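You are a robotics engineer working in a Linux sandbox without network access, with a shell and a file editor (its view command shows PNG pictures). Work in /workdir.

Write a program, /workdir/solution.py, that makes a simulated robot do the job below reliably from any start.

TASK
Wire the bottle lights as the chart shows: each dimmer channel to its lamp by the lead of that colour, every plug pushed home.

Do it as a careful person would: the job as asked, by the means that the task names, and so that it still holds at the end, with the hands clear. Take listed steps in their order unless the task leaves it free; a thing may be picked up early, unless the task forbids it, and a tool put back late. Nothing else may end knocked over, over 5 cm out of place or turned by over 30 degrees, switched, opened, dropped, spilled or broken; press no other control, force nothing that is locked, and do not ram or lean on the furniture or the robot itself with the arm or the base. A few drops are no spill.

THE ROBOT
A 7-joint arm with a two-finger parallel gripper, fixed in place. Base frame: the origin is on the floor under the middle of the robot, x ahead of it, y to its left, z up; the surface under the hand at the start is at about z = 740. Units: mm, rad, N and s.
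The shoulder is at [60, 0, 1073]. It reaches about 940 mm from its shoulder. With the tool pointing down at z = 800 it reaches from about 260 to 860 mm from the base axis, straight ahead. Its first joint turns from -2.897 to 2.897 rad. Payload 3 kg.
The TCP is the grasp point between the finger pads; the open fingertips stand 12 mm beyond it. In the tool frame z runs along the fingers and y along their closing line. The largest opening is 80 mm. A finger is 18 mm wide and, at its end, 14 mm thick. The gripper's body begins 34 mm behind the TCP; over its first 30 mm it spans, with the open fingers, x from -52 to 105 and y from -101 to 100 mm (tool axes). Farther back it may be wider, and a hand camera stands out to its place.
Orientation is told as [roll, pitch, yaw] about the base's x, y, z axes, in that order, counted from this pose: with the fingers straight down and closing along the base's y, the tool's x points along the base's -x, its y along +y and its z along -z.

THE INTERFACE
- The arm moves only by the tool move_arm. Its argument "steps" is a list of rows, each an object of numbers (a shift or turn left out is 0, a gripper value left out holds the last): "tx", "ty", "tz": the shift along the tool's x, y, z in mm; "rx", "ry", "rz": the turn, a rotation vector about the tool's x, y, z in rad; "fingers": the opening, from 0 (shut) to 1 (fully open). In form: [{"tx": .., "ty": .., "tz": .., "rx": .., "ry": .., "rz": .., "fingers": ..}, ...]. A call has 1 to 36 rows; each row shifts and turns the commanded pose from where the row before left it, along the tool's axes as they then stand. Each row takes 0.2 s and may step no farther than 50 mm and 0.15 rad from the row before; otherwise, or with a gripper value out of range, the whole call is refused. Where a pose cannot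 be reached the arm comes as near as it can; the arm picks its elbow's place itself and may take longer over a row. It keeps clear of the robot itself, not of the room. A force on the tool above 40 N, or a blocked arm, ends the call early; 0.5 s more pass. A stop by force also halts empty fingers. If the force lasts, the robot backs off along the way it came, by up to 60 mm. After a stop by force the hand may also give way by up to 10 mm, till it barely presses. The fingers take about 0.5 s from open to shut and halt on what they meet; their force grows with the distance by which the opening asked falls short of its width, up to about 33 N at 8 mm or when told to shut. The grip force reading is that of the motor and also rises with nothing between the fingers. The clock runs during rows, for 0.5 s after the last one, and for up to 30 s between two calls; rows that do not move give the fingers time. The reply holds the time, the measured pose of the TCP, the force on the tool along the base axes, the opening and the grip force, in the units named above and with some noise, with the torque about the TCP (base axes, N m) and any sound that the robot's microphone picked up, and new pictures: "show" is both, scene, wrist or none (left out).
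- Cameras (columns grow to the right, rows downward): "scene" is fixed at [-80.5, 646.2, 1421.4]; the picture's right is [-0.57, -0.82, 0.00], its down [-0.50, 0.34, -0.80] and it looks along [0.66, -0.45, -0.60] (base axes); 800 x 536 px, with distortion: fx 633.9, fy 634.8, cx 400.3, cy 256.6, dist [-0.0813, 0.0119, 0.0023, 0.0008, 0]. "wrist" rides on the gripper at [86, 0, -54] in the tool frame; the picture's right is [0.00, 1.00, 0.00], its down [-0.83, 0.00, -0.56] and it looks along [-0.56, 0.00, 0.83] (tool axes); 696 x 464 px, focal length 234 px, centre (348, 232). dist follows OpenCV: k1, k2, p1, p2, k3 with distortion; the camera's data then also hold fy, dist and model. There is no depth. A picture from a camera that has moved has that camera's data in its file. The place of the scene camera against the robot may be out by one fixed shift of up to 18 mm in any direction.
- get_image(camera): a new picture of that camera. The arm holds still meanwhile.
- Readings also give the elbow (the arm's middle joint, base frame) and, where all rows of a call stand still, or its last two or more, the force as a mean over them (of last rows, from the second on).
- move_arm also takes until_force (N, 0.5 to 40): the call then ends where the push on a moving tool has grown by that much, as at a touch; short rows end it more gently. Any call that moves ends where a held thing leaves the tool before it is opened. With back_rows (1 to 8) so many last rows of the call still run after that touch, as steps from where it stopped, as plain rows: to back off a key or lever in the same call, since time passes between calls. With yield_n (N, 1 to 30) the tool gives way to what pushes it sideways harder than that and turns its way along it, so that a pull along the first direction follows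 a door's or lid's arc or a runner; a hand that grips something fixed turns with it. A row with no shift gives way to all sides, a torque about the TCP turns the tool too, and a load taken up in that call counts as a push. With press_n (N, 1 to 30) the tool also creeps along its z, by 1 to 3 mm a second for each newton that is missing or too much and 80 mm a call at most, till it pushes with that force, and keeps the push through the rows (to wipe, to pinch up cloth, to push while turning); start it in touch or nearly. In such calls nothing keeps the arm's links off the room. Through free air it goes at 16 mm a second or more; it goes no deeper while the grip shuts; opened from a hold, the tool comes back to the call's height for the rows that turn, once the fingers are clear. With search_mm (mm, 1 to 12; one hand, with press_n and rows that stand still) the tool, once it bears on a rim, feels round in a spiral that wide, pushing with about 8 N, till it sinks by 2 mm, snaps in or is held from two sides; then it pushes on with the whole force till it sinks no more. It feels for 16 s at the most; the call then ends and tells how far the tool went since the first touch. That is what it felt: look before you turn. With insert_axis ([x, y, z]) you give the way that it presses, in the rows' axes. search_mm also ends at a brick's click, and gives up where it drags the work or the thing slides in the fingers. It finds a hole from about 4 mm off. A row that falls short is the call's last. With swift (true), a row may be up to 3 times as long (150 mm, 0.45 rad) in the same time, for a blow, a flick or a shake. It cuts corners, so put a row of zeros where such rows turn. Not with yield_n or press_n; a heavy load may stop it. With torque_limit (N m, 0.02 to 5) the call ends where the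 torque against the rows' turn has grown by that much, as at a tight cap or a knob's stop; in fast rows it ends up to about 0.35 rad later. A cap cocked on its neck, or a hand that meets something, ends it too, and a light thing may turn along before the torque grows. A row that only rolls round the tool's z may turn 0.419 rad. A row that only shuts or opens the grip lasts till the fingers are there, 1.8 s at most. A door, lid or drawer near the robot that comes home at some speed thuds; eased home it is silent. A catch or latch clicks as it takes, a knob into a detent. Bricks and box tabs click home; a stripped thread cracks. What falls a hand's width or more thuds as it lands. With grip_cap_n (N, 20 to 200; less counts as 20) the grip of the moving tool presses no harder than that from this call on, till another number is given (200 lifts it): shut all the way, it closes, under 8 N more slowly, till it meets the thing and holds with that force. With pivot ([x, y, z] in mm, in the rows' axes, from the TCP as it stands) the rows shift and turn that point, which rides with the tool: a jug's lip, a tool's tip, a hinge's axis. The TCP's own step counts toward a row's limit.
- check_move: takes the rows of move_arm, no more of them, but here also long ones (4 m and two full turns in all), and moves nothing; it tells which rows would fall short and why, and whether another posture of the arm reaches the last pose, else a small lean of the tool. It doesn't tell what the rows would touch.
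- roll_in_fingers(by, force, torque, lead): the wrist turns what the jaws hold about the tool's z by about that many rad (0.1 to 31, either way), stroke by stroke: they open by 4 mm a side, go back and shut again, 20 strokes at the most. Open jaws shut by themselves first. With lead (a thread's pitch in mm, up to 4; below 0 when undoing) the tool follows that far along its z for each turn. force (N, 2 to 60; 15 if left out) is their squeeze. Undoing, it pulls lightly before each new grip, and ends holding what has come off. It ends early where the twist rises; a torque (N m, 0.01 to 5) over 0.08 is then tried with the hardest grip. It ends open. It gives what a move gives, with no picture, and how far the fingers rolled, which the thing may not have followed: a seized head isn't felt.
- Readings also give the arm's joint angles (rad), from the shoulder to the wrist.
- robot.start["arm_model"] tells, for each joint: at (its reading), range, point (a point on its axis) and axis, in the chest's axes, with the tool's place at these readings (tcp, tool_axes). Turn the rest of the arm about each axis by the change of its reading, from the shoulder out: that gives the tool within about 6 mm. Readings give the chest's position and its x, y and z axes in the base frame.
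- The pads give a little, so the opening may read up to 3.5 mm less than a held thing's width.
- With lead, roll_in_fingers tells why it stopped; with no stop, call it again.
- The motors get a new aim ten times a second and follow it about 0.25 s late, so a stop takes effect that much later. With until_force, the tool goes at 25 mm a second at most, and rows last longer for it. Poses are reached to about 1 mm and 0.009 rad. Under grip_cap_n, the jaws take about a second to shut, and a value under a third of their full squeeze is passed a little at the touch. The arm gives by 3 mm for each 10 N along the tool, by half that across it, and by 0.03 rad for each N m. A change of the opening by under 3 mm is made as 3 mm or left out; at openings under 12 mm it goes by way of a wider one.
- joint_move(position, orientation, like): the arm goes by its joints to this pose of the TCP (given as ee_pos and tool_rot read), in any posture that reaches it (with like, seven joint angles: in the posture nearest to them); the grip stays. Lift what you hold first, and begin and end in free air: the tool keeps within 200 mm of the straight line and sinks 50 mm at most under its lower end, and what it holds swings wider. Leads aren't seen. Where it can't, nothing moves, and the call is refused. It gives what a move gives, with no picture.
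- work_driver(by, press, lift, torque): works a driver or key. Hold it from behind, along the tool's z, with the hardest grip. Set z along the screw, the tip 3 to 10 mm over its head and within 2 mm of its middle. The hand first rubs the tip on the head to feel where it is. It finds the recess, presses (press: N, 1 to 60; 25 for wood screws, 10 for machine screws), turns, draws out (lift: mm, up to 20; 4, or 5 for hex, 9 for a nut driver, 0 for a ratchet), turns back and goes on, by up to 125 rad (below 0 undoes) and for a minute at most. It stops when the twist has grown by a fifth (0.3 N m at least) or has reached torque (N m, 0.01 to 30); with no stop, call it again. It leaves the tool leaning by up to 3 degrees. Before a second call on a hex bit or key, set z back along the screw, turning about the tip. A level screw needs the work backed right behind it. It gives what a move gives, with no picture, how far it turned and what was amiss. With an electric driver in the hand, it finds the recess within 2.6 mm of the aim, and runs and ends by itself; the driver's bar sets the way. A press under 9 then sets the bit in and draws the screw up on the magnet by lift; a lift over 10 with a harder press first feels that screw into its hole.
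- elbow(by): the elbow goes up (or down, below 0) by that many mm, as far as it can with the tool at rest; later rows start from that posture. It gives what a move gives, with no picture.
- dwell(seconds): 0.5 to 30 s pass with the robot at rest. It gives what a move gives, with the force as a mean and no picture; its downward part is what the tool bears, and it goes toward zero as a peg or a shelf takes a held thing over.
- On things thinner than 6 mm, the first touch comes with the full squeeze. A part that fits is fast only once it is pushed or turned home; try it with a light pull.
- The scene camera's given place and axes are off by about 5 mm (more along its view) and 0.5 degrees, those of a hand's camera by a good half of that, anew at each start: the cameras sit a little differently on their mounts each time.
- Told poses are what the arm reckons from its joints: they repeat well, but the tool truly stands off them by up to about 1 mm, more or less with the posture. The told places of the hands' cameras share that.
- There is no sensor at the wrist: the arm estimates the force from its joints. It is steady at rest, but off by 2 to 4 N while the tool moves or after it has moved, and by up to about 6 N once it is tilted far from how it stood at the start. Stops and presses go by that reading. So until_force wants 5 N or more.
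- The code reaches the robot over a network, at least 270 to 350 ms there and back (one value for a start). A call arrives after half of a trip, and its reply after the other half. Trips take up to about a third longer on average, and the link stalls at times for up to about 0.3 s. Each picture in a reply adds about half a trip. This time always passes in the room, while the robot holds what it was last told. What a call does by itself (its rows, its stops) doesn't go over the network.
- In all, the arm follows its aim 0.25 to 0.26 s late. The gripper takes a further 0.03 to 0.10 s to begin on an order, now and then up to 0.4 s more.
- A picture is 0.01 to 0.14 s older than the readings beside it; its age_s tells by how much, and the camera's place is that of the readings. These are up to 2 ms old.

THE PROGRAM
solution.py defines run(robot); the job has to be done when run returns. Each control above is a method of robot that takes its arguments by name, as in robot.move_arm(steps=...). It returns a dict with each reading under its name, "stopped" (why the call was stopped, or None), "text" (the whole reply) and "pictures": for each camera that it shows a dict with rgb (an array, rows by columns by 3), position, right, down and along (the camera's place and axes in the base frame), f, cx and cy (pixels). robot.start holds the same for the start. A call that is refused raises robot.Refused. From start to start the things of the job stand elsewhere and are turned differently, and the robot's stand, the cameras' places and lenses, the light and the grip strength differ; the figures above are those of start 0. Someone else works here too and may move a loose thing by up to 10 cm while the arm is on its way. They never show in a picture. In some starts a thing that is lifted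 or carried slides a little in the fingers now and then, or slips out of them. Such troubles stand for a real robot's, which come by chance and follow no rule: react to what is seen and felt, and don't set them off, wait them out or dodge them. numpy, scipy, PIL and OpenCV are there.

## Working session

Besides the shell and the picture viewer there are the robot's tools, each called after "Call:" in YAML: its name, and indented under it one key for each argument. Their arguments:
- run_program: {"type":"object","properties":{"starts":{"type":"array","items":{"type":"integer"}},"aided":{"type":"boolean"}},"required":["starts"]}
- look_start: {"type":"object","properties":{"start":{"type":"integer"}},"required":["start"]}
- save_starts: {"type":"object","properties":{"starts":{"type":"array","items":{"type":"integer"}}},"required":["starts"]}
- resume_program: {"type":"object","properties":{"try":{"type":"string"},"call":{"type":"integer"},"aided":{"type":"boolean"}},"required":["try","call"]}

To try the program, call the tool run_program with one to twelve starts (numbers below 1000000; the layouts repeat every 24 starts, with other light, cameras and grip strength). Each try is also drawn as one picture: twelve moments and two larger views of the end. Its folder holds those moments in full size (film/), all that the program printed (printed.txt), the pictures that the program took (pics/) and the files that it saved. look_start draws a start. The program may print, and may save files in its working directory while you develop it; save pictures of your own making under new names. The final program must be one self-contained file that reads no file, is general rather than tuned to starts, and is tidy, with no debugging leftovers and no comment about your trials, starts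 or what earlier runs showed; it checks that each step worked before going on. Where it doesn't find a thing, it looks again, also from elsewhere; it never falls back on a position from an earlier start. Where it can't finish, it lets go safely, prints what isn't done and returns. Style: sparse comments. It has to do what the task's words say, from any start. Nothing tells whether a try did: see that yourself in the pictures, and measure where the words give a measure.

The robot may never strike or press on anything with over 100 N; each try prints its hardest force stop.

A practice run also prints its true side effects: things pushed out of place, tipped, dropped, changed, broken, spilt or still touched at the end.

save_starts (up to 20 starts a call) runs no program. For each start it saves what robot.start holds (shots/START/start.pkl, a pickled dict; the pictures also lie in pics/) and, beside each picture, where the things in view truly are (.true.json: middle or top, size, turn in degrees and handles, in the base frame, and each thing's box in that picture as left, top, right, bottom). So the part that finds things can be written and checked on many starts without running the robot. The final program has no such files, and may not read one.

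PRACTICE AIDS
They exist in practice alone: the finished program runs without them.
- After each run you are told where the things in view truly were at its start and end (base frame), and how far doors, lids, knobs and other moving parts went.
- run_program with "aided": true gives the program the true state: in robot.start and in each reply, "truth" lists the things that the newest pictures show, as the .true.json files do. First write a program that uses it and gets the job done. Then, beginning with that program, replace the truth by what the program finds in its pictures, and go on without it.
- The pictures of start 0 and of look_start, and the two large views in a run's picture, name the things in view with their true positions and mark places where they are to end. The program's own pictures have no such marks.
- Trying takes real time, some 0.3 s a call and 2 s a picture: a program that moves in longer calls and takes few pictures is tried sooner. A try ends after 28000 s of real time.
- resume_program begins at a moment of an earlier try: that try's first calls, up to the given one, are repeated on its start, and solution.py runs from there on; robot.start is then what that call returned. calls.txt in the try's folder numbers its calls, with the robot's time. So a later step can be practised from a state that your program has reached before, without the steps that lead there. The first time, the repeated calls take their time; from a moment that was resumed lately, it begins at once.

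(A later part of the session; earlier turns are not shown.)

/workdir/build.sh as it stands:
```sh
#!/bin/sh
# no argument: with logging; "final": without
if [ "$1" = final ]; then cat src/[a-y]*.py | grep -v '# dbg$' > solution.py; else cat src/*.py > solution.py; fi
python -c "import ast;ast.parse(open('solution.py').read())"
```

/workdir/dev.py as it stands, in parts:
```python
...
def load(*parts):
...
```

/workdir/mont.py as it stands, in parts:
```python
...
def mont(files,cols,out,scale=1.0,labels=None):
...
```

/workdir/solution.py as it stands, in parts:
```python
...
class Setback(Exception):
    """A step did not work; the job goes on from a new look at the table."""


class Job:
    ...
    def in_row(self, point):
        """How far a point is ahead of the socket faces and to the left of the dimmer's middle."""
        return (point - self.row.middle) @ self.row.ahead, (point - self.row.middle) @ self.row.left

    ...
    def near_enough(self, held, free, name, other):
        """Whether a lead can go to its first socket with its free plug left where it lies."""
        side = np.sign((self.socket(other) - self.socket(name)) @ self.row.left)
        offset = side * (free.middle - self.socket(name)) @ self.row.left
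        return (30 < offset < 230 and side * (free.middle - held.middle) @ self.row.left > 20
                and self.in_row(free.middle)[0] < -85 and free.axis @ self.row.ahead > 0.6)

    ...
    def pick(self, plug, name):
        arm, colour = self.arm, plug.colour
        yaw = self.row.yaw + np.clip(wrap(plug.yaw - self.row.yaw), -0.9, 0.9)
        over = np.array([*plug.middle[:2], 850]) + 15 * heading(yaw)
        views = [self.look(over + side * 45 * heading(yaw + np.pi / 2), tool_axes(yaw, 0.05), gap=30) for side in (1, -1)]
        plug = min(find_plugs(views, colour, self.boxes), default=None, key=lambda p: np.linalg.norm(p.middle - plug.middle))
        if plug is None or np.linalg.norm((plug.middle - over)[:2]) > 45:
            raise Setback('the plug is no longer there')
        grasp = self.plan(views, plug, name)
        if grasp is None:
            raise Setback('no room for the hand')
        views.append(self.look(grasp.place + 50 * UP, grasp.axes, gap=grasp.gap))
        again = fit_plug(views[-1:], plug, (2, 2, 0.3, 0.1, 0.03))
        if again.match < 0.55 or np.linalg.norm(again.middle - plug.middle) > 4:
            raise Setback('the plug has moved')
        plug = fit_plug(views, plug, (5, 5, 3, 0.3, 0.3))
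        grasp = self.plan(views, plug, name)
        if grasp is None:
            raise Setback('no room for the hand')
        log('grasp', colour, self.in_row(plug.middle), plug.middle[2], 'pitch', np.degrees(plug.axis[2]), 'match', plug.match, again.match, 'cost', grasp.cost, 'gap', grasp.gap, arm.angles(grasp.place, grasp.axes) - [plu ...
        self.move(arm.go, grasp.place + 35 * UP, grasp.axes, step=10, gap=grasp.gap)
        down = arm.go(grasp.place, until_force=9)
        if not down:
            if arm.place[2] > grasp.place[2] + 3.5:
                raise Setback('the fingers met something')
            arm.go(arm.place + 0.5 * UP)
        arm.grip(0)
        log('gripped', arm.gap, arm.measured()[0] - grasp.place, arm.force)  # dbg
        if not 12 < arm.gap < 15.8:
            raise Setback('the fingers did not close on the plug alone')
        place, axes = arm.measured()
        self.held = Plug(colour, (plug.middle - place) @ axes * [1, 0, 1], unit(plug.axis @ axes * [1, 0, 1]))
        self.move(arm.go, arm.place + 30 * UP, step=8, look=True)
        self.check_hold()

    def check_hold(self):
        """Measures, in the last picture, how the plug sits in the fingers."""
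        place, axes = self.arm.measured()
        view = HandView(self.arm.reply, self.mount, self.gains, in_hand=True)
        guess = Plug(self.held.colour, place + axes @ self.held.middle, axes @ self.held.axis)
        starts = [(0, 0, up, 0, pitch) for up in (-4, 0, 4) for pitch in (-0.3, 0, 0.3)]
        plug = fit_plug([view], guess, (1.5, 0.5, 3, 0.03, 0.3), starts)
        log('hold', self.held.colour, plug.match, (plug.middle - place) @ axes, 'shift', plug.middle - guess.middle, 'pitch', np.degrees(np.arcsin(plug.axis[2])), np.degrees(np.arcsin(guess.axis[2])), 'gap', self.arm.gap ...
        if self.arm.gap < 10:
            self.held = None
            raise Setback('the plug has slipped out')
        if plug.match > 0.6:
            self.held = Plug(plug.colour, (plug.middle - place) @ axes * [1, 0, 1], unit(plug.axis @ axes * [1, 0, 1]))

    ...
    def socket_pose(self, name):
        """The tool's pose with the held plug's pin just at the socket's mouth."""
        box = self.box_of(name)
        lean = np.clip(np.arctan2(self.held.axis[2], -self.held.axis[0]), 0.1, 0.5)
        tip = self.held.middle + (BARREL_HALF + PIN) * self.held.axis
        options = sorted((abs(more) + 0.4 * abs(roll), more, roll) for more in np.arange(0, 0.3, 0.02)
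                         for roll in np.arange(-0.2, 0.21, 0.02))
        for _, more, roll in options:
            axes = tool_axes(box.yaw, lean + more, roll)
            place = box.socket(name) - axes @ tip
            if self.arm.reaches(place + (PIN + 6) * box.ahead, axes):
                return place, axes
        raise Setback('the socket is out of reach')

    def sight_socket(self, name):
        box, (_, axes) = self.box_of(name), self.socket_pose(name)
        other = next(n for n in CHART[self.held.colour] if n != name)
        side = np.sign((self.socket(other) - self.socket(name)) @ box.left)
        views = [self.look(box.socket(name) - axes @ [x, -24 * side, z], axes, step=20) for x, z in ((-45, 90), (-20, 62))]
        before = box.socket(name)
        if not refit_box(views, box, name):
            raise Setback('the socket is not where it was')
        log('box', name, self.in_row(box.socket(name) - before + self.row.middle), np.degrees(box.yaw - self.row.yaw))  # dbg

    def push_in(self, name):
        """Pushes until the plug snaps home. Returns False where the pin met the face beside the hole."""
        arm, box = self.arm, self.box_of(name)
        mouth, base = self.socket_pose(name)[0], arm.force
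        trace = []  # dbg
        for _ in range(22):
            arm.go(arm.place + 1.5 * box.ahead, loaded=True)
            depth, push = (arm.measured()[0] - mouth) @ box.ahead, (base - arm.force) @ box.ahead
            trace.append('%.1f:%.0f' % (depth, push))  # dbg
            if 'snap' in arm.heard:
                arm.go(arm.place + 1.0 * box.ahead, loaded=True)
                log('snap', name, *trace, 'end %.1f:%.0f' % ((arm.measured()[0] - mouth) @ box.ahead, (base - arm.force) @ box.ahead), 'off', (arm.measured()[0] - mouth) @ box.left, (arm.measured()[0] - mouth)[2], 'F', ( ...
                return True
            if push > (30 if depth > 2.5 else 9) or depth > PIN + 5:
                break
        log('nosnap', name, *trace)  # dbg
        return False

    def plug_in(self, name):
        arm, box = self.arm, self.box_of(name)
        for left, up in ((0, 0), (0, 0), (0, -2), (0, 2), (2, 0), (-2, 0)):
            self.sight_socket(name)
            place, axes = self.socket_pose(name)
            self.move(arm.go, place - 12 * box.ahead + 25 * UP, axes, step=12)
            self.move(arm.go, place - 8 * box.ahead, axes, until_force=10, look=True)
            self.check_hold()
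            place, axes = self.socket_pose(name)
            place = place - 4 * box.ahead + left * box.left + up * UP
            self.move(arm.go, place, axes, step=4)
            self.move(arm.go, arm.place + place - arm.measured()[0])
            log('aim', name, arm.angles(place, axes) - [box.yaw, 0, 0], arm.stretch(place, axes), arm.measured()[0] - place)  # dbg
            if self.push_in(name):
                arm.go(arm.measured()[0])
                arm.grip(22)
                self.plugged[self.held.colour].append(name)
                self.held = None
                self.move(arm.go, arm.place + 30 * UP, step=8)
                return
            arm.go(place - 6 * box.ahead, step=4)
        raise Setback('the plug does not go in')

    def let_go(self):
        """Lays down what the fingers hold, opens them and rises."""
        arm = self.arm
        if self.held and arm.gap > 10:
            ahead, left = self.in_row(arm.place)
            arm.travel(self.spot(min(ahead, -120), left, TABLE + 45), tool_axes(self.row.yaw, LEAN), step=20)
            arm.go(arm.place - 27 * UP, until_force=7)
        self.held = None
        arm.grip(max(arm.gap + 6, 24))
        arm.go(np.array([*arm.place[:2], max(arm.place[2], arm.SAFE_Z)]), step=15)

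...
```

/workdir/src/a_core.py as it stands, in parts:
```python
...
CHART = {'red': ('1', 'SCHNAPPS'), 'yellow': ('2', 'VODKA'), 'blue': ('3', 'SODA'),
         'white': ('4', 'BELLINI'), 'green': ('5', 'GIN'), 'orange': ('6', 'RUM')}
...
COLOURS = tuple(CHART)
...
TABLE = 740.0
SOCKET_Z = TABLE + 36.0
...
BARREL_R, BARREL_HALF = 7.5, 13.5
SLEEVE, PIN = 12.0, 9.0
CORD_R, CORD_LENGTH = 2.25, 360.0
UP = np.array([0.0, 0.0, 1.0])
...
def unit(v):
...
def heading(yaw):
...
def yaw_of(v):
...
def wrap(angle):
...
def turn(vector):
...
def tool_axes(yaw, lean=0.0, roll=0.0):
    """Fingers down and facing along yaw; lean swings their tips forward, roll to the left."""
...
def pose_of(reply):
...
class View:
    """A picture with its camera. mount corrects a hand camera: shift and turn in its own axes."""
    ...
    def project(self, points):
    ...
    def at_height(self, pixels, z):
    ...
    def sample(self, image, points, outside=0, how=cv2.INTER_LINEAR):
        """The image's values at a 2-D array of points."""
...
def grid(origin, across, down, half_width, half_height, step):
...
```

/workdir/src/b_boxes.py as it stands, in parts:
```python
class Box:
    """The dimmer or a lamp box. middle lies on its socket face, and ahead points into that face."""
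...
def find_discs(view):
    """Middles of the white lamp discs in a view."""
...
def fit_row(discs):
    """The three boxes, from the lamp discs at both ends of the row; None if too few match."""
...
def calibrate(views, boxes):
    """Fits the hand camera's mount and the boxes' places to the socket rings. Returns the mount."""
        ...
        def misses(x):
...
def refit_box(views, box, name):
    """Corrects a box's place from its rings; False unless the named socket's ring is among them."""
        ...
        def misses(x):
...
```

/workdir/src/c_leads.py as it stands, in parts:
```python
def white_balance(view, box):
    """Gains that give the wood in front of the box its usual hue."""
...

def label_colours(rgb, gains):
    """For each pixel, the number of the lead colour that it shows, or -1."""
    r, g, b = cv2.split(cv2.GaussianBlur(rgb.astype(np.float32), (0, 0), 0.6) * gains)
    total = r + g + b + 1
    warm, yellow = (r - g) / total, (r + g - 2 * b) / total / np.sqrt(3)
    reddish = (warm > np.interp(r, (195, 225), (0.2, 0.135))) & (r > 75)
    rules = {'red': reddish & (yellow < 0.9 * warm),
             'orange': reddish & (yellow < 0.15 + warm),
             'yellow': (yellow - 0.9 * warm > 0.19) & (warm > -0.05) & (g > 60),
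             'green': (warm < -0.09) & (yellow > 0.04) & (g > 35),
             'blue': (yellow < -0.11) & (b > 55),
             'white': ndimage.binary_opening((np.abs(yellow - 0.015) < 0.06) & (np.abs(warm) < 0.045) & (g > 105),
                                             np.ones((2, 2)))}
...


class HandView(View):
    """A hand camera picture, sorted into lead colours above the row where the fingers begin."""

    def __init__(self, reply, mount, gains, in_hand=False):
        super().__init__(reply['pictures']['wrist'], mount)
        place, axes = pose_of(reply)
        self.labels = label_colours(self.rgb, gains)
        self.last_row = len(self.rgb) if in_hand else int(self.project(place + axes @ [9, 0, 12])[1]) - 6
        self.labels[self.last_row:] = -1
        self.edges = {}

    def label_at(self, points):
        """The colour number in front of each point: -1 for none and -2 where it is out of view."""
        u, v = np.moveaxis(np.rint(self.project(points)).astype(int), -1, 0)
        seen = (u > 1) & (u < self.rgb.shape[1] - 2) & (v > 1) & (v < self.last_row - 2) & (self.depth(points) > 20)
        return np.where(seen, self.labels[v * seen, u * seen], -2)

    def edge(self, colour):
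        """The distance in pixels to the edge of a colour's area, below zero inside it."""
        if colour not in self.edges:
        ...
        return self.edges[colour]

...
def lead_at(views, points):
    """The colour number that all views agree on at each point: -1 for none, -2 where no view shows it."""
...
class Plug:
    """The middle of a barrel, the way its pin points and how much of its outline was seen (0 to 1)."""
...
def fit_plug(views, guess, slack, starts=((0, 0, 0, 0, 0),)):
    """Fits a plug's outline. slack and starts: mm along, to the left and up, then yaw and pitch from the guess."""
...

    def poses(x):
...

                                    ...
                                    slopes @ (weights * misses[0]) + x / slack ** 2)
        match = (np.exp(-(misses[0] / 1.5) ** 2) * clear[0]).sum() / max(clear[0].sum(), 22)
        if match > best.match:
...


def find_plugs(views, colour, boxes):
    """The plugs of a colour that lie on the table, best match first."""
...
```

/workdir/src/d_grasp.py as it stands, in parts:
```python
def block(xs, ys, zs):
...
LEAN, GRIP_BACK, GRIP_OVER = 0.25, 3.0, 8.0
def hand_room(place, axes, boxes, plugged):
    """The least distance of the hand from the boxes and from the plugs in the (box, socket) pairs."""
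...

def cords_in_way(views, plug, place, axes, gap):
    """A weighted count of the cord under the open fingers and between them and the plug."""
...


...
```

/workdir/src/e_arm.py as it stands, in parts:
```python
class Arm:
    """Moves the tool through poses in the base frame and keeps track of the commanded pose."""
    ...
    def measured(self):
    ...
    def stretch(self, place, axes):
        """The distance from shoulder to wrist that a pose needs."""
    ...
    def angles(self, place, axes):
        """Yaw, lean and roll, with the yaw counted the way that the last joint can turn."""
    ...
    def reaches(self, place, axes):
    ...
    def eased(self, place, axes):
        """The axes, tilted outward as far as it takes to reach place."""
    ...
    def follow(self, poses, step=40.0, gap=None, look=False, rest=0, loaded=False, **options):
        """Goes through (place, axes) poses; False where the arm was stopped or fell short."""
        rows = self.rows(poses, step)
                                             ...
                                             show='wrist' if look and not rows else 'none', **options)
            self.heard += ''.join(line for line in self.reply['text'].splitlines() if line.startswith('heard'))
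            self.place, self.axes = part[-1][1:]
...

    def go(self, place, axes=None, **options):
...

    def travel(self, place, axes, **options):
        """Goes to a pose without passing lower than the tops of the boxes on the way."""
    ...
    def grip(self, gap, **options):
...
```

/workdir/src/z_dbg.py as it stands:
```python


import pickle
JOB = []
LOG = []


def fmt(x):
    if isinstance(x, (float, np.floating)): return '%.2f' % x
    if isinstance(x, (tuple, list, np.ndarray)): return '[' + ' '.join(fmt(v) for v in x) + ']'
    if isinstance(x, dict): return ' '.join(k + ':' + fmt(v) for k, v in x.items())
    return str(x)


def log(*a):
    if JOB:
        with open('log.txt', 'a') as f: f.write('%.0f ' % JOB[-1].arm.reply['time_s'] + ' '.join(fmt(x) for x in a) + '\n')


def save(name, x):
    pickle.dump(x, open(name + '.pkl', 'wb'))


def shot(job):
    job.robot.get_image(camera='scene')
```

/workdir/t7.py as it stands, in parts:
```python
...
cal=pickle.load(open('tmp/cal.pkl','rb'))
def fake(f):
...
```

View /workdir/tmp/m.png

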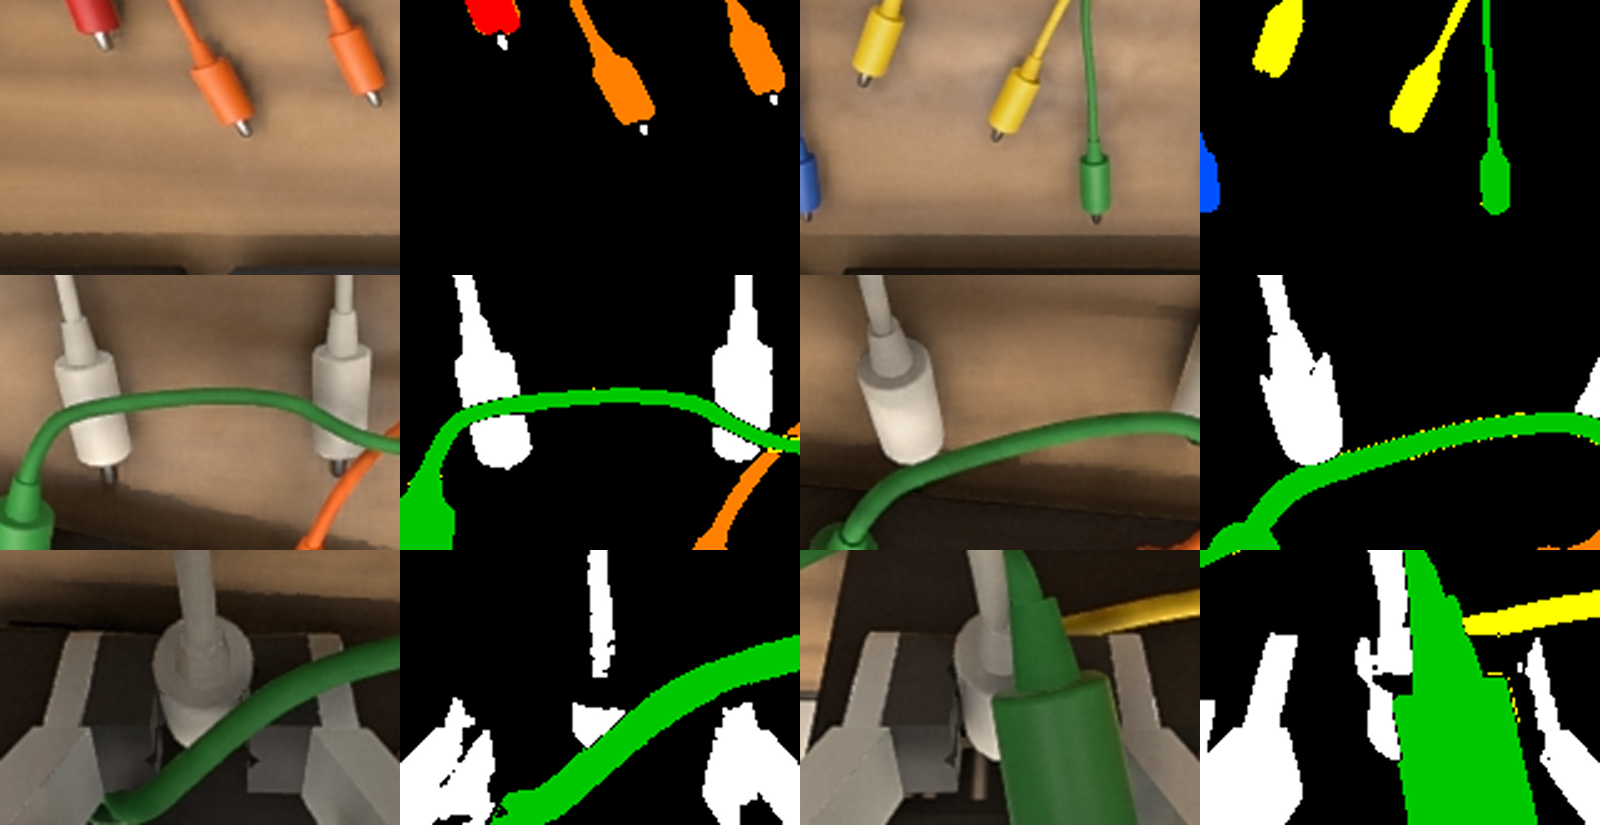

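```bash
cd /workdir; python - <<'E'
s=open('src/c_leads.py').read()
s=s.replace('''def label_colours(rgb, gains):
    """For each pixel, the number of the lead colour that it shows, or -1."""''','''def label_colours(rgb, gains, floor):
    """For each pixel, the number of the lead colour that it shows, or -1. White is brighter than floor."""''')
s=s.replace("""(np.abs(yellow - 0.015) < 0.06) & (np.abs(warm) < 0.045) & (g > 105),""","""(np.abs(yellow - 0.015) < 0.065) & (np.abs(warm) < 0.048) & (g > floor),""")
a=s.index('class HandView');b=s.index('    def label_at')
s=s[:a]+'''class HandView(View):
    """A hand camera picture sorted into lead colours: of the table, or else of the plug that is held."""

    def __init__(self, reply, mount, gains, row, held=None):
        super().__init__(reply['pictures']['wrist'], mount)
        if held:
            barrel = grid(held.middle - 8 * held.axis, self.axes[:, 0], self.axes[:, 1], 4, 4, 0.5)
            self.last_row, floor = len(self.rgb), 0.74 * np.percentile(self.sample(self.gray, barrel), 25)
        else:
            place, axes = pose_of(reply)
            self.last_row = int(self.project(place + axes @ [9, 0, 12])[1]) - 6
            table = self.at_height(np.moveaxis(np.indices(self.gray.shape)[::-1], 0, -1), TABLE)
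            floor = np.where((table - row.middle) @ row.ahead < -8, 72, 112)
        self.labels = label_colours(self.rgb, gains, floor)
        self.labels[self.last_row:] = -1
        self.edges = {}

'''+s[b:]
s=s.replace("match = (np.exp(-(misses[0] / 1.5) ** 2)","match = (np.exp(-(misses[0] / 1.7) ** 2)")
s+='''

def trace_cord(views, plug):
    """Points at steps of 4 mm along the cord behind a plug, as far as it can be followed."""
    step, rear = 1.5, plug.middle - (BARREL_HALF + SLEEVE) * plug.axis
    points = grid(np.array([*rear[:2], 0]), heading(0), heading(np.pi / 2), 330, 330, step)
    heights = TABLE + np.array([2.5, 6, 10, 15, 21, 28, 35])[:7 if plug.middle[2] > TABLE + 20 else 4]
    cord = np.any([lead_at(views, points + z * UP) == COLOURS.index(plug.colour) for z in heights], axis=0)
    cord = cv2.GaussianBlur(cord.astype(np.float32), (0, 0), 1.2)
    bends, reach = np.linspace(-0.6, 0.6, 13)[:, None], np.arange(1, 6) * 3.5
    trace, yaw, blind = [np.array([*rear[:2], TABLE + CORD_R])], plug.yaw + np.pi, 0
    while len(trace) < CORD_LENGTH / 4 and blind < 5:
        ways = yaw + bends * (0.7 + reach / 25)
        u, v = (trace[-1][:2] - points[0, 0, :2])[:, None, None] + reach * [np.cos(ways), np.sin(ways)]
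        support = ndimage.map_coordinates(cord, [v / step, u / step], order=1)
        best = (support.mean(1) - 0.25 * np.abs(bends[:, 0])).argmax()
        yaw += 0.8 * bends[best, 0]
        trace.append(trace[-1] + 4 * heading(yaw))
        blind = 0 if support[best, 0] > 0.15 else blind + 1
    return np.array(trace[:len(trace) - blind])
'''
open('src/c_leads.py','w').write(s)

s=open('src/d_grasp.py').read()
s=s[:s.index('def cords_in_way')]+'''def cords_in_way(views, target, place, axes, gap):
    """The cost of the cords that the fingers would meet; infinite where one could get caught in them."""
    flat = np.array([heading(yaw_of(-axes[:, 0])), heading(yaw_of(axes[:, 1])), UP])
    local = block(np.arange(-12, 13, 2), np.arange(-32, 33, 2), np.arange(2.5, 50, 3))
    local = local[np.abs(local[:, 1]) < gap / 2 + 16]
    points = np.array([*(place + 11 * axes[:, 2])[:2], TABLE]) + local @ flat
    offset, labels = points - target.middle, lead_at(views, points)
    own = (labels == COLOURS.index(target.colour)) & (np.abs(offset @ heading(target.yaw + np.pi / 2)) < 12)
    taken = (labels >= 0) & ~(own & (offset[:, 2] < 22))
    between, over = np.abs(local[:, 1]) < gap / 2 + 2, offset[:, 2] > 4
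    if (taken & over * (between | (local[:, 2] > 17))).sum() > 4:
        return np.inf
    return float((taken * np.where(between, 0.8, 0.4)).sum())


class Grasp:
    def __init__(self, plug, place, axes, gap, cost):
        self.plug, self.place, self.axes, self.gap, self.cost = plug, place, axes, gap, cost


def plan_grasp(arm, views, plug, boxes, plugged, lean=LEAN):
    """The grasp of a plug that is nearest to the plain one and keeps clear of things, or None."""
    options = sorted((40 * abs(twist) + 30 * abs(tilt - lean) + 80 * abs(roll), twist, tilt, roll)
                     for twist in (0, -0.15, 0.15, -0.3, 0.3, -0.45, 0.45)
                     for tilt in (lean, 0.1, 0.18, 0.25, 0.33) for roll in (0, -0.08, 0.08))
    for cost, twist, tilt, roll in options:
        axes = tool_axes(plug.yaw + twist, tilt, roll)
        grasps = []
        for back, gap in itertools.product((GRIP_BACK, GRIP_BACK + 5), (28 + 14 * abs(twist), 21 + 22 * abs(twist))):
            place = plug.middle - back * heading(plug.yaw + twist) - GRIP_OVER * np.tan(roll) * axes[:, 1]
            place[2] = max(plug.middle[2] - 1, TABLE + 7 + 25 * abs(roll)) + GRIP_OVER
            if arm.reaches(place, axes) and hand_room(place, axes, boxes, plugged) > 6:
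                cords = cords_in_way(views, plug, place, axes, gap)
                grasps.append(Grasp(plug, place, axes, gap, cost + cords + back - GRIP_BACK + 3 * (gap < 28)))
        if grasps:
            return min((grasp for grasp in grasps if grasp.cost < np.inf), key=lambda grasp: grasp.cost, default=None)
    return None


def plan_pinch(arm, views, piece, boxes, plugged):
    """The same for a piece of cord on the table, given like a plug."""
    if lead_at(views, piece.middle + np.array([[0, 0, 0], [0, 0, 2]])).max() != COLOURS.index(piece.colour):
        return None
    for twist, tilt in itertools.product((0, -0.35, 0.35, np.pi), (0.05, 0.2, 0.33)):
        axes = tool_axes(piece.yaw + twist, tilt)
        place = piece.middle - CORD_R * UP - 12 * axes[:, 2] + 9 * np.sin(tilt) * UP
        if arm.reaches(place, axes) and hand_room(place, axes, boxes, plugged) > 8:
            cost = 3 * cords_in_way(views, piece, place, axes, 18) + 5 * abs(twist) + 30 * tilt
            return Grasp(piece, place, axes, 18, cost) if cost < np.inf else None
    return None
'''
open('src/d_grasp.py','w').write(s)

s=open('src/e_arm.py').read()
s=s.replace('''    def travel(self, place''','''    def carry(self, poses):
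        """Goes through poses slowly; False as soon as something holds the hand back or its load is lost."""
        free = self.force
        for pose in poses:
            for _ in range(5):
                if self.follow([pose], until_force=7):
                    break
                self.go(self.place, rest=1)
                log('held back', self.force - free, self.gap)  # dbg
                if np.linalg.norm(self.force - free) > 5.5 or self.gap < 0.5:
                    return False
            else:
                return False
        return True

    def travel(self, place''')
s=s.replace("""            self.heard += ''.join(""","""            PICS[0] += bool(look and not rows)  # dbg
            self.heard += ''.join(""")
open('src/e_arm.py','w').write(s)
s=open('src/z_dbg.py').read()
s=s.replace("LOG = []","PICS = [0]").replace("f.write('%.0f ' % JOB[-1].arm.reply['time_s']","f.write('%.0f #%d ' % (JOB[-1].arm.reply['time_s'], PICS[0])")
open('src/z_dbg.py','w').write(s)
E
cat > src/f_job.py <<'E'


class Setback(Exception):
    """A step did not work; the job goes on from a new look at the table."""


class Job:
    def __init__(self, robot):
        self.robot, self.arm = robot, Arm(robot)
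        self.mount, self.gains, self.boxes, self.row = np.zeros(6), None, None, None
        self.plugged = {colour: [] for colour in COLOURS}
        self.setbacks = dict.fromkeys(COLOURS, 0)
        self.bad_spots = []
        self.held = None

    def box_of(self, name):
        return next(box for box in self.boxes if name in box.names)

    def socket(self, name):
        return self.box_of(name).socket(name)

    def in_sockets(self):
        return [(self.box_of(name), name) for names in self.plugged.values() for name in names]

    def spot(self, ahead, left, z):
        return self.row.middle + ahead * self.row.ahead + left * self.row.left + (z - SOCKET_Z) * UP

    def in_row(self, point):
        """How far a point is ahead of the socket faces and to the left of the dimmer's middle."""
        return (point - self.row.middle) @ self.row.ahead, (point - self.row.middle) @ self.row.left

    def ends(self, colour):
        """A lead's sockets: the right-hand one, then the left-hand one."""
        return sorted(CHART[colour], key=lambda name: self.in_row(self.socket(name))[1])

    def move(self, how, *pose, **options):
        if not how(*pose, **options):
            raise Setback('the arm was stopped or fell short')

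    def look(self, place, axes, **options):
        self.move(self.arm.travel, place, axes, look=True, **options)
        return HandView(self.arm.reply, self.mount, self.gains, self.row)

    def find_boxes(self):
        arm = self.arm
        discs = [disc for picture in self.robot.start['pictures'].values() for disc in find_discs(View(picture))]
        self.boxes = fit_row(discs)
        self.row = self.boxes[1]
        arm.travel(self.spot(-150, 0, 1010), tool_axes(self.row.yaw, -0.1), look=True, gap=0)
        overview = View(arm.reply['pictures']['wrist'])
        self.boxes = fit_row(find_discs(overview)) or self.boxes
        self.row = self.boxes[1]
        self.gains = white_balance(overview, self.row)
        views = []
        for ahead, left, z, yaw, lean, roll in ((-100, 0, 850, 0, 0.1, 0), (-100, 90, 850, -0.6, 0.1, 0),
                                                (-110, 200, 840, 0, 0.4, 0), (-100, -90, 850, 0.6, 0.1, 0),
                                                (-110, -200, 840, 0, 0.3, -0.3), (-70, 0, 810, 0, 0.3, 0)):
            arm.travel(self.spot(ahead, left, z), tool_axes(self.row.yaw + yaw, lean, roll), look=True, gap=80)
            views.append(View(arm.reply['pictures']['wrist']))
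        self.mount = calibrate(views, self.boxes)
        self.row = Box(1, self.boxes[1].middle, self.boxes[1].yaw)
        log('row', self.row.middle, self.row.yaw, self.mount[:3], self.mount[3:] * 1000)  # dbg
        save('cal', (self.mount, self.gains, [(b.middle, b.yaw) for b in self.boxes]))  # dbg

    def survey(self):
        stations = [(-130, -270), (-80, -90), (-130, 90), (-80, 270)][::1 if self.in_row(self.arm.place)[1] < 0 else -1]
        return [self.look(self.spot(ahead, left, 935), tool_axes(self.row.yaw, -0.15), gap=30) for ahead, left in stations]

    def loose_plugs(self, views, colour):
        count = 2 - len(self.plugged[colour])
        return find_plugs(views, colour, self.boxes)[:count] if count else []

    def plan(self, views, plug, name):
        """A grasp of the plug, leaning as far as the arm has to in order to reach the named socket."""
        box = self.box_of(name)
        place = box.socket(name) - 12 * box.ahead + GRIP_OVER * UP
        lean = min(self.arm.angles(place, self.arm.eased(place, tool_axes(box.yaw, LEAN)))[1], 0.33)
        grasp = plan_grasp(self.arm, views, plug, self.boxes, self.in_sockets(), lean)
        if grasp:
            grasp.cost += 40 * sum(np.linalg.norm(plug.middle - spot) < 12 for spot in self.bad_spots)
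        return grasp if grasp and grasp.cost < 75 else None

    def next_colour(self, loose):
        """A lead that is half done, or else the one whose cord will bury the fewest loose plugs."""
        def cost(colour):
            low, high = (self.in_row(self.socket(name))[1] for name in self.ends(colour))
            depths = [min(np.clip(min(left - low, high - left) + 45, 0, 60)
                          for _, left in (self.in_row(plug.middle) for plug in plugs))
                      for other, plugs in loose.items() if other != colour and plugs]
            return sum(depths) - 400 * len(self.plugged[colour]) + 300 * (self.setbacks[colour] // 4)

        return min((colour for colour in COLOURS if len(self.plugged[colour]) < 2), key=cost)

    def near_enough(self, held, free, name, other):
        """Whether a lead can go to its first socket with its free plug left where it lies."""
        side = np.sign((self.socket(other) - self.socket(name)) @ self.row.left)
        offset = side * (free.middle - self.socket(name)) @ self.row.left
        return (30 < offset < 230 and side * (free.middle - held.middle) @ self.row.left > 20
                and self.in_row(free.middle)[0] < -95 and free.axis @ self.row.ahead > 0.6)

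    def advance(self, views, colour, plugs):
        """Gets one more plug of a lead home, or else pulls one to where it can be taken."""
        right, left = self.ends(colour)
        moves = []
        for plug, (name, other) in itertools.product(plugs, ((right, left), (left, right))):
            grasp = name not in self.plugged[colour] and self.plan(views, plug, name)
            free = next((p for p in plugs if p is not plug), None)
            if grasp and (self.plugged[colour] or free and self.near_enough(plug, free, name, other)
                          and self.plan(views, free, other)):
                moves.append((grasp.cost, plug, name, False))
            elif grasp and name == right:
                moves.append((grasp.cost + 15, plug, name, True))
        if not moves:
            return self.tug(views, colour, plugs)
        cost, plug, name, afresh = min(moves, key=lambda move: move[0])
        log('move', colour, name, cost, afresh)  # dbg
        self.pick(plug, name)
        if afresh:
            self.lay_out(self.free_spot(views, colour, -175, self.in_row(self.socket(name))[1] + 255, 55))
        self.plug_in(name)

    def free_spot(self, views, colour, ahead, left, leeway):
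        """The spot near this one that is freest of other leads."""
        step, middle = 2.5, self.spot(ahead, left, TABLE)
        points = grid(middle, self.row.left, self.row.ahead, leeway + 70, 100, step)
        labels = np.array([lead_at(views, points + z * UP) for z in (2.5, 7, 12, 18, 25)])
        taken = ((labels >= 0) & (labels != COLOURS.index(colour))).any(0)
        cost = 150 * cv2.GaussianBlur(taken.astype(np.float32), (0, 0), 18 / step)
        cost += 3 * ((points - middle) @ self.row.ahead / 32) ** 4 + 3 * ((points - middle) @ self.row.left / leeway) ** 4
        return points[np.unravel_index(cost.argmin(), cost.shape)]

    def close_views(self, point, yaw):
        yaw = self.row.yaw + np.clip(wrap(yaw - self.row.yaw), -0.9, 0.9)
        return [self.look(np.array([*point[:2], 850]) + ahead * heading(yaw) + left * heading(yaw + np.pi / 2),
                          tool_axes(yaw, 0.05), gap=30) for ahead, left in ((0, 45), (40, -45))]

    def descend(self, grasp):
        arm = self.arm
        self.move(arm.go, grasp.place + 45 * UP, grasp.axes, step=10, gap=grasp.gap)
        if not arm.go(grasp.place, until_force=9):
            if arm.place[2] > grasp.place[2] + 3.5:
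                raise Setback('the fingers met something')
            arm.go(arm.place + 0.5 * UP)
        arm.grip(0)
        log('gripped', arm.gap, arm.measured()[0] - grasp.place, arm.force)  # dbg

    def pick(self, seen, name):
        arm, colour = self.arm, seen.colour
        views = self.close_views(seen.middle, seen.yaw)
        plug = min(find_plugs(views, colour, self.boxes), default=None,
                   key=lambda plug: np.linalg.norm(plug.middle - seen.middle))
        if plug is None or np.linalg.norm(plug.middle - seen.middle) > 30:
            raise Setback('the plug is no longer there')
        grasp = self.plan(views, plug, name)
        if grasp:
            views.append(self.look(grasp.place + 60 * UP, grasp.axes, gap=grasp.gap))
            again = fit_plug(views[-1:], plug, (2, 2, 0.3, 0.1, 0.03))
            if again.match < 0.5 or np.linalg.norm(again.middle - plug.middle) > 4:
                raise Setback('the plug has moved')
            plug = fit_plug(views, plug, (5, 5, 3, 0.3, 0.3))
            grasp = self.plan(views, plug, name)
        if not grasp:
            self.bad_spots += [plug.middle] * 2
            raise Setback('no room for the hand')
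        log('grasp', colour, self.in_row(plug.middle), plug.middle[2], 'pitch', np.degrees(plug.axis[2]), 'match', plug.match, again.match, 'cost', grasp.cost, 'gap', grasp.gap, arm.angles(grasp.place, grasp.axes) - [plug.yaw, 0, 0])  # dbg
        self.bad_spots.append(plug.middle)
        self.descend(grasp)
        if not 12 < arm.gap < 15.8:
            raise Setback('the fingers did not close on the plug alone')
        place, axes = arm.measured()
        if not arm.carry([(arm.place + 60 * UP, None)]):
            arm.go(place, step=10)
            raise Setback('the lead is caught')
        self.bad_spots.pop()
        self.held = Plug(colour, (plug.middle - place) @ axes * [1, 0, 1], unit(plug.axis @ axes * [1, 0, 1]))

    def tug(self, views, colour, plugs):
        """Pinches the cord behind a plug that cannot be taken, and lays that plug down in the open."""
        arm, options = self.arm, []
        for plug in plugs:
            trace = trace_cord(views, plug)
            options += [(4 * k, trace[k], trace[k - 2] - trace[k + 2]) for k in range(5, min(len(trace) - 2, 45), 2)]
        pinches = [(length, plan_pinch(arm, views, Plug(colour, point, unit(way)), self.boxes, self.in_sockets()))
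                   for length, point, way in options]
        pinches = [(pinch.cost + abs(length - 45) / 6 + 30 * sum(np.linalg.norm(pinch.place - spot) < 20 for spot in self.bad_spots),
                    length, pinch) for length, pinch in pinches if pinch]
        if not pinches:
            raise Setback('no part of the lead can be taken')
        cost, length, pinch = min(pinches, key=lambda option: option[0])
        self.bad_spots.append(pinch.place)
        piece, reach = pinch.plug, length + BARREL_HALF + SLEEVE
        log('tug', colour, cost, length, self.in_row(piece.middle), np.degrees(wrap(piece.yaw - self.row.yaw)), arm.angles(pinch.place, pinch.axes) - [piece.yaw, 0, 0])  # dbg
        view = self.look(pinch.place + 70 * UP, pinch.axes, gap=pinch.gap)
        if COLOURS.index(colour) not in view.label_at(piece.middle + np.arange(-3, 4)[:, None] * pinch.axes[:, 1]):
            raise Setback('the cord has moved')
        self.descend(pinch)
        if not 0.8 < arm.gap < 6:
            raise Setback('the fingers did not close on the cord alone')
        ahead, left = self.in_row(piece.middle)
        goal = self.free_spot(views, colour, -180, np.clip(left, -300, 350), 70)
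        angle = np.arccos(np.clip((255 + self.in_row(goal)[0]) / reach, 0, 1))
        yaw = self.row.yaw + angle * (1 if wrap(piece.yaw - self.row.yaw) > -0.6 else -1)
        end, axes = goal - reach * heading(yaw) + 17 * UP, turn((yaw - piece.yaw) * UP) @ pinch.axes
        back = arm.place - min(0.7 * reach, max(ahead + 250, 0)) * piece.axis
        high = (0.6 * reach + 15) * UP
        log('tug to', self.in_row(goal), np.degrees(yaw - self.row.yaw))  # dbg
        if not arm.carry([(arm.place + 10 * UP, None), (back + 30 * UP, None), (back + high, None),
                          (end + high + 0.3 * reach * heading(yaw), axes), (end, axes)]):
            arm.go(np.array([*arm.place[:2], TABLE + 25]), until_force=7)
        self.let_go()

    def carry(self, poses):
        if not self.arm.carry(poses):
            raise Setback('the lead is caught or has slipped out')

    def check_hold(self):
        """Measures, in the last picture, how the plug sits in the fingers."""
        if self.arm.gap < 10:
            raise Setback('the plug has slipped out')
        place, axes = self.arm.measured()
        guess = Plug(self.held.colour, place + axes @ self.held.middle, axes @ self.held.axis)
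        view = HandView(self.arm.reply, self.mount, self.gains, self.row, guess)
        starts = [(0, 0, up, 0, pitch) for up in (-4, 0, 4) for pitch in (-0.3, 0, 0.3)]
        plug = fit_plug([view], guess, (1.5, 0.7, 3, 0.03, 0.3), starts)
        log('hold', self.held.colour, plug.match, (plug.middle - place) @ axes, 'shift', (plug.middle - guess.middle) @ axes, 'pitch', np.degrees(np.arcsin(plug.axis[2])), np.degrees(np.arcsin(guess.axis[2])), 'gap', self.arm.gap)  # dbg
        if plug.match > 0.6:
            self.held = Plug(plug.colour, (plug.middle - place) @ axes, unit(plug.axis @ axes * [1, 0, 1]))

    def lay_out(self, landing):
        """Lifts the lead clear by the held plug, lets the free plug down at landing and lays the cord to the right."""
        arm, top = self.arm, TABLE + CORD_LENGTH + 62
        ahead, left = self.in_row(arm.place)
        self.carry([(self.spot(min(ahead, -110), left, 900), None), (self.spot(-130, left, top), None)])
        ahead, left = self.in_row(landing)
        yaw = self.row.yaw + max(-np.pi / 2, wrap(yaw_of(self.spot(ahead, left - 100, 0) - arm.shoulder) - self.row.yaw) - 1.75)
        over, axes = landing + 100 * heading(yaw), tool_axes(yaw, LEAN)
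        log('lay', ahead, left, np.degrees(yaw - self.row.yaw))  # dbg
        self.move(arm.go, over + (top - TABLE) * UP, axes, step=18, rest=6)
        shot(self)  # dbg
        ahead = self.in_row(over)[0]
        self.move(arm.follow, [(over + (top - TABLE - 40) * UP, axes), (self.spot(ahead, left - 165, 1070), axes),
                               (self.spot(ahead, left - 245, 975), axes), (self.spot(ahead, left - 310, 865), axes)], step=12)
        shot(self)  # dbg

    def socket_pose(self, name):
        """The tool's pose with the held plug's pin just at the socket's mouth."""
        box = self.box_of(name)
        lean = np.clip(np.arctan2(self.held.axis[2], -self.held.axis[0]), 0.12, 0.5)
        tip = self.held.middle + (BARREL_HALF + PIN) * self.held.axis
        options = sorted((abs(more) + 0.4 * abs(roll), more, roll) for more in np.arange(0, 0.3, 0.02)
                         for roll in np.arange(-0.2, 0.21, 0.02))
        for _, more, roll in options:
            axes = tool_axes(box.yaw, lean + more, roll)
            place = box.socket(name) + 0.5 * UP - axes @ tip
            if self.arm.reaches(place + (PIN + 6) * box.ahead, axes):
                return place, axes
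        raise Setback('the socket is out of reach')

    def sight_socket(self, name):
        """Measures the socket's place from two poses, on the side where the cord does not hide it."""
        arm, box, axes = self.arm, self.box_of(name), self.socket_pose(name)[1]
        side = 1 if name == self.ends(self.held.colour)[0] else -1
        far, near = (box.socket(name) - axes @ [x, -24 * side, z] for x, z in ((-55, 80), (-20, 62)))
        if arm.place[2] < arm.SAFE_Z:
            self.carry([(np.array([*arm.place[:2], arm.SAFE_Z]), None)])
        self.carry([(far, axes)])
        views = [self.look(place, axes, step=15) for place in (far, near)]
        before = box.socket(name)  # dbg
        if not refit_box(views, box, name):
            raise Setback('the socket is not where it was')
        log('box', name, self.in_row(box.socket(name) - before + self.row.middle), np.degrees(box.yaw - self.row.yaw))  # dbg

    def push_in(self, name):
        """Pushes until the plug snaps home. Returns False where the pin met the face beside the hole."""
        arm, box = self.arm, self.box_of(name)
        mouth, base = self.socket_pose(name)[0], arm.force
        trace = []  # dbg
        for _ in range(22):
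            arm.go(arm.place + 1.5 * box.ahead, loaded=True)
            depth, push = (arm.measured()[0] - mouth) @ box.ahead, (base - arm.force) @ box.ahead
            trace.append('%.1f:%.0f' % (depth, push))  # dbg
            if 'snap' in arm.heard:
                arm.go(arm.place + 1.0 * box.ahead, loaded=True)
                log('snap', name, *trace, 'end %.1f:%.0f' % ((arm.measured()[0] - mouth) @ box.ahead, (base - arm.force) @ box.ahead), 'off', (arm.measured()[0] - mouth) @ box.left, (arm.measured()[0] - mouth)[2], 'F', (arm.force - base) @ box.left, (arm.force - base)[2])  # dbg
                return True
            if push > (30 if depth > 2.5 else 10) or depth > PIN + 5:
                break
        log('nosnap', name, *trace)  # dbg
        return False

    def plug_in(self, name):
        arm, box = self.arm, self.box_of(name)
        for left, up in ((0, 0), (0, 0), (0, -2), (0, 2), (2, 0), (-2, 0)):
            self.sight_socket(name)
            place, axes = self.socket_pose(name)
            self.move(arm.go, place - 12 * box.ahead + 25 * UP, axes, step=12)
            self.move(arm.go, place - 10 * box.ahead, axes, until_force=10, look=True)
            self.check_hold()
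            place, axes = self.socket_pose(name)
            place = place - 3 * box.ahead + left * box.left + up * UP
            self.move(arm.go, place, axes, step=4)
            self.move(arm.go, arm.place + 0.7 * (place - arm.measured()[0]))
            log('aim', name, arm.angles(place, axes) - [box.yaw, 0, 0], arm.stretch(place, axes), arm.measured()[0] - place)  # dbg
            if self.push_in(name):
                arm.go(arm.measured()[0])
                arm.grip(22)
                self.plugged[self.held.colour].append(name)
                self.held = None
                self.move(arm.go, arm.place + 30 * UP, step=8)
                return
            arm.go(place - 8 * box.ahead, step=4)
        raise Setback('the plug does not go in')

    def let_go(self):
        """Lays down what the fingers hold, opens them and rises."""
        arm = self.arm
        if self.held and arm.gap > 10:
            ahead, left = self.in_row(arm.place)
            place = self.spot(min(ahead, -140), left, TABLE + 60)
            arm.carry([(np.array([*place[:2], max(arm.place[2], place[2])]), tool_axes(self.row.yaw, LEAN))])
            arm.go(np.array([*arm.place[:2], TABLE + 60]), step=15)
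            arm.go(arm.place - 43 * UP, until_force=7)
        self.held = None
        arm.grip(max(arm.gap + 6, 24))
        arm.carry([(np.array([*arm.place[:2], max(arm.place[2], arm.SAFE_Z)]), None)])

    def work(self):
        self.find_boxes()
        for _ in range(22):
            if all(len(names) == 2 for names in self.plugged.values()):
                break
            colour = None
            try:
                views = self.survey()
                loose = {colour: self.loose_plugs(views, colour) for colour in COLOURS}
                log('survey', {c: [(*np.round(self.in_row(p.middle)).astype(int).tolist(), round(p.middle[2]), round(np.degrees(wrap(p.yaw - self.row.yaw))), round(p.match, 2)) for p in ps] for c, ps in loose.items() if len(self.plugged[c]) < 2})  # dbg
                colour = self.next_colour(loose)
                self.advance(views, colour, loose[colour])
            except Setback as setback:
                log('SETBACK', colour, setback)  # dbg
                shot(self)  # dbg
                if colour:
                    self.setbacks[colour] += 1
                self.let_go()
        self.survey()
        print({colour: len(names) for colour, names in self.plugged.items()}, list(self.setbacks.values()))


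def run(robot):
    job = Job(robot)
    JOB.append(job)  # dbg
    job.work()
E
sh build.sh
cat > t11.py <<'E'
from t7 import *
globals().update(load())
d='runs/010_start0'
m,gains,bs=pickle.load(open(d+'/cal.pkl','rb'));boxes=[Box(i,*b) for i,b in enumerate(bs)]
class R: start=pickle.load(open('shots/0/start.pkl','rb'))
J=Job(R);J.mount,J.gains,J.boxes,J.row=m,gains,boxes,boxes[1]
ims=[]
for ks,c in (((420,421,423,419),'white'),((424,425,426),'white'),((208,209,210,211),'blue'),((11,12,14,15),'yellow'),((293,294,295,296),'green')):
    V=[HandView(fake(d+'/pics/%03d_wrist.png'%k),m,gains,boxes[1]) for k in ks]
    t=time.time();P=find_plugs(V,c,boxes);im=V[1].rgb[...,::-1].copy()
    for p in P:
        g=plan_grasp(J.arm,V,p,boxes,[]);t1=time.time();tr=trace_cord(V,p);t2=time.time()
        pin=[plan_pinch(J.arm,V,Plug(c,tr[k],unit(tr[k-2]-tr[k+2])),boxes,[]) for k in range(5,min(len(tr)-2,45),2)]
        print(c,np.round(J.in_row(p.middle)),round(p.match,2),g and round(g.cost,1),len(tr)*4,[x and round(x.cost) for x in pin],round(t1-t,1),round(t2-t1,1),round(time.time()-t2,1))
        for u in V[1].project(tr): cv2.circle(im,tuple(u.round().astype(int).tolist()),1,(255,0,255),-1)
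    ims.append(im[:300])
mont(ims,2,'tmp/m.png')
E
python t11.py
```

```text
white [ -66. -260.] 0.75 None 360 [None, 2, 2, 2, 2, 2, 2, 2, 2, 2, 2, 2, 2, None, None, None, None, None, 2, 2] 0.5 0.2 0.1
white [ -45. -323.] 0.73 None 360 [2, 2, 2, 2, 2, 2, 2, 2, 2, 2, 2, 2, 2, 2, 2, 2, 2, 2, 2, 2] 0.9 0.2 0.1
white [ -46. -323.] 0.97 None 72 [2, 2, 2, 2, None, None] 0.2 0.2 0.0
white [ -66. -259.] 0.87 None 64 [2, 2, 2, 2, None] 0.4 0.2 0.0
blue [-54. 134.] 0.8 0.0 4 [] 0.2 0.2 0.0
blue [-57.  68.] 0.79 None 316 [2, 2, 2, 2, 2, 2, 2, 2, 2, 2, 2, 2, 2, 2, 2, None, 2, 2, 2, 2] 0.4 0.2 0.1
yellow [-126.  180.] 0.92 0.0 360 [2, 2, 2, 2, 2, 2, 2, 2, 2, 2, 2, 2, None, None, None, None, None, None, None, None] 0.2 0.2 0.1
yellow [-99. 239.] 0.88 0.0 360 [None, 12, 3, 18, 45, 56, 58, 48, 53, None, None, None, None, None, None, 29, None, None, 2, 11] 0.5 0.2 0.1
green [-180. -230.] 0.86 None 272 [28, 119, 152, None, None, None, None, None, None, None, None, None, None, 22, None, 2, 2, 2, 6, 9] 0.2 0.2 0.1
```

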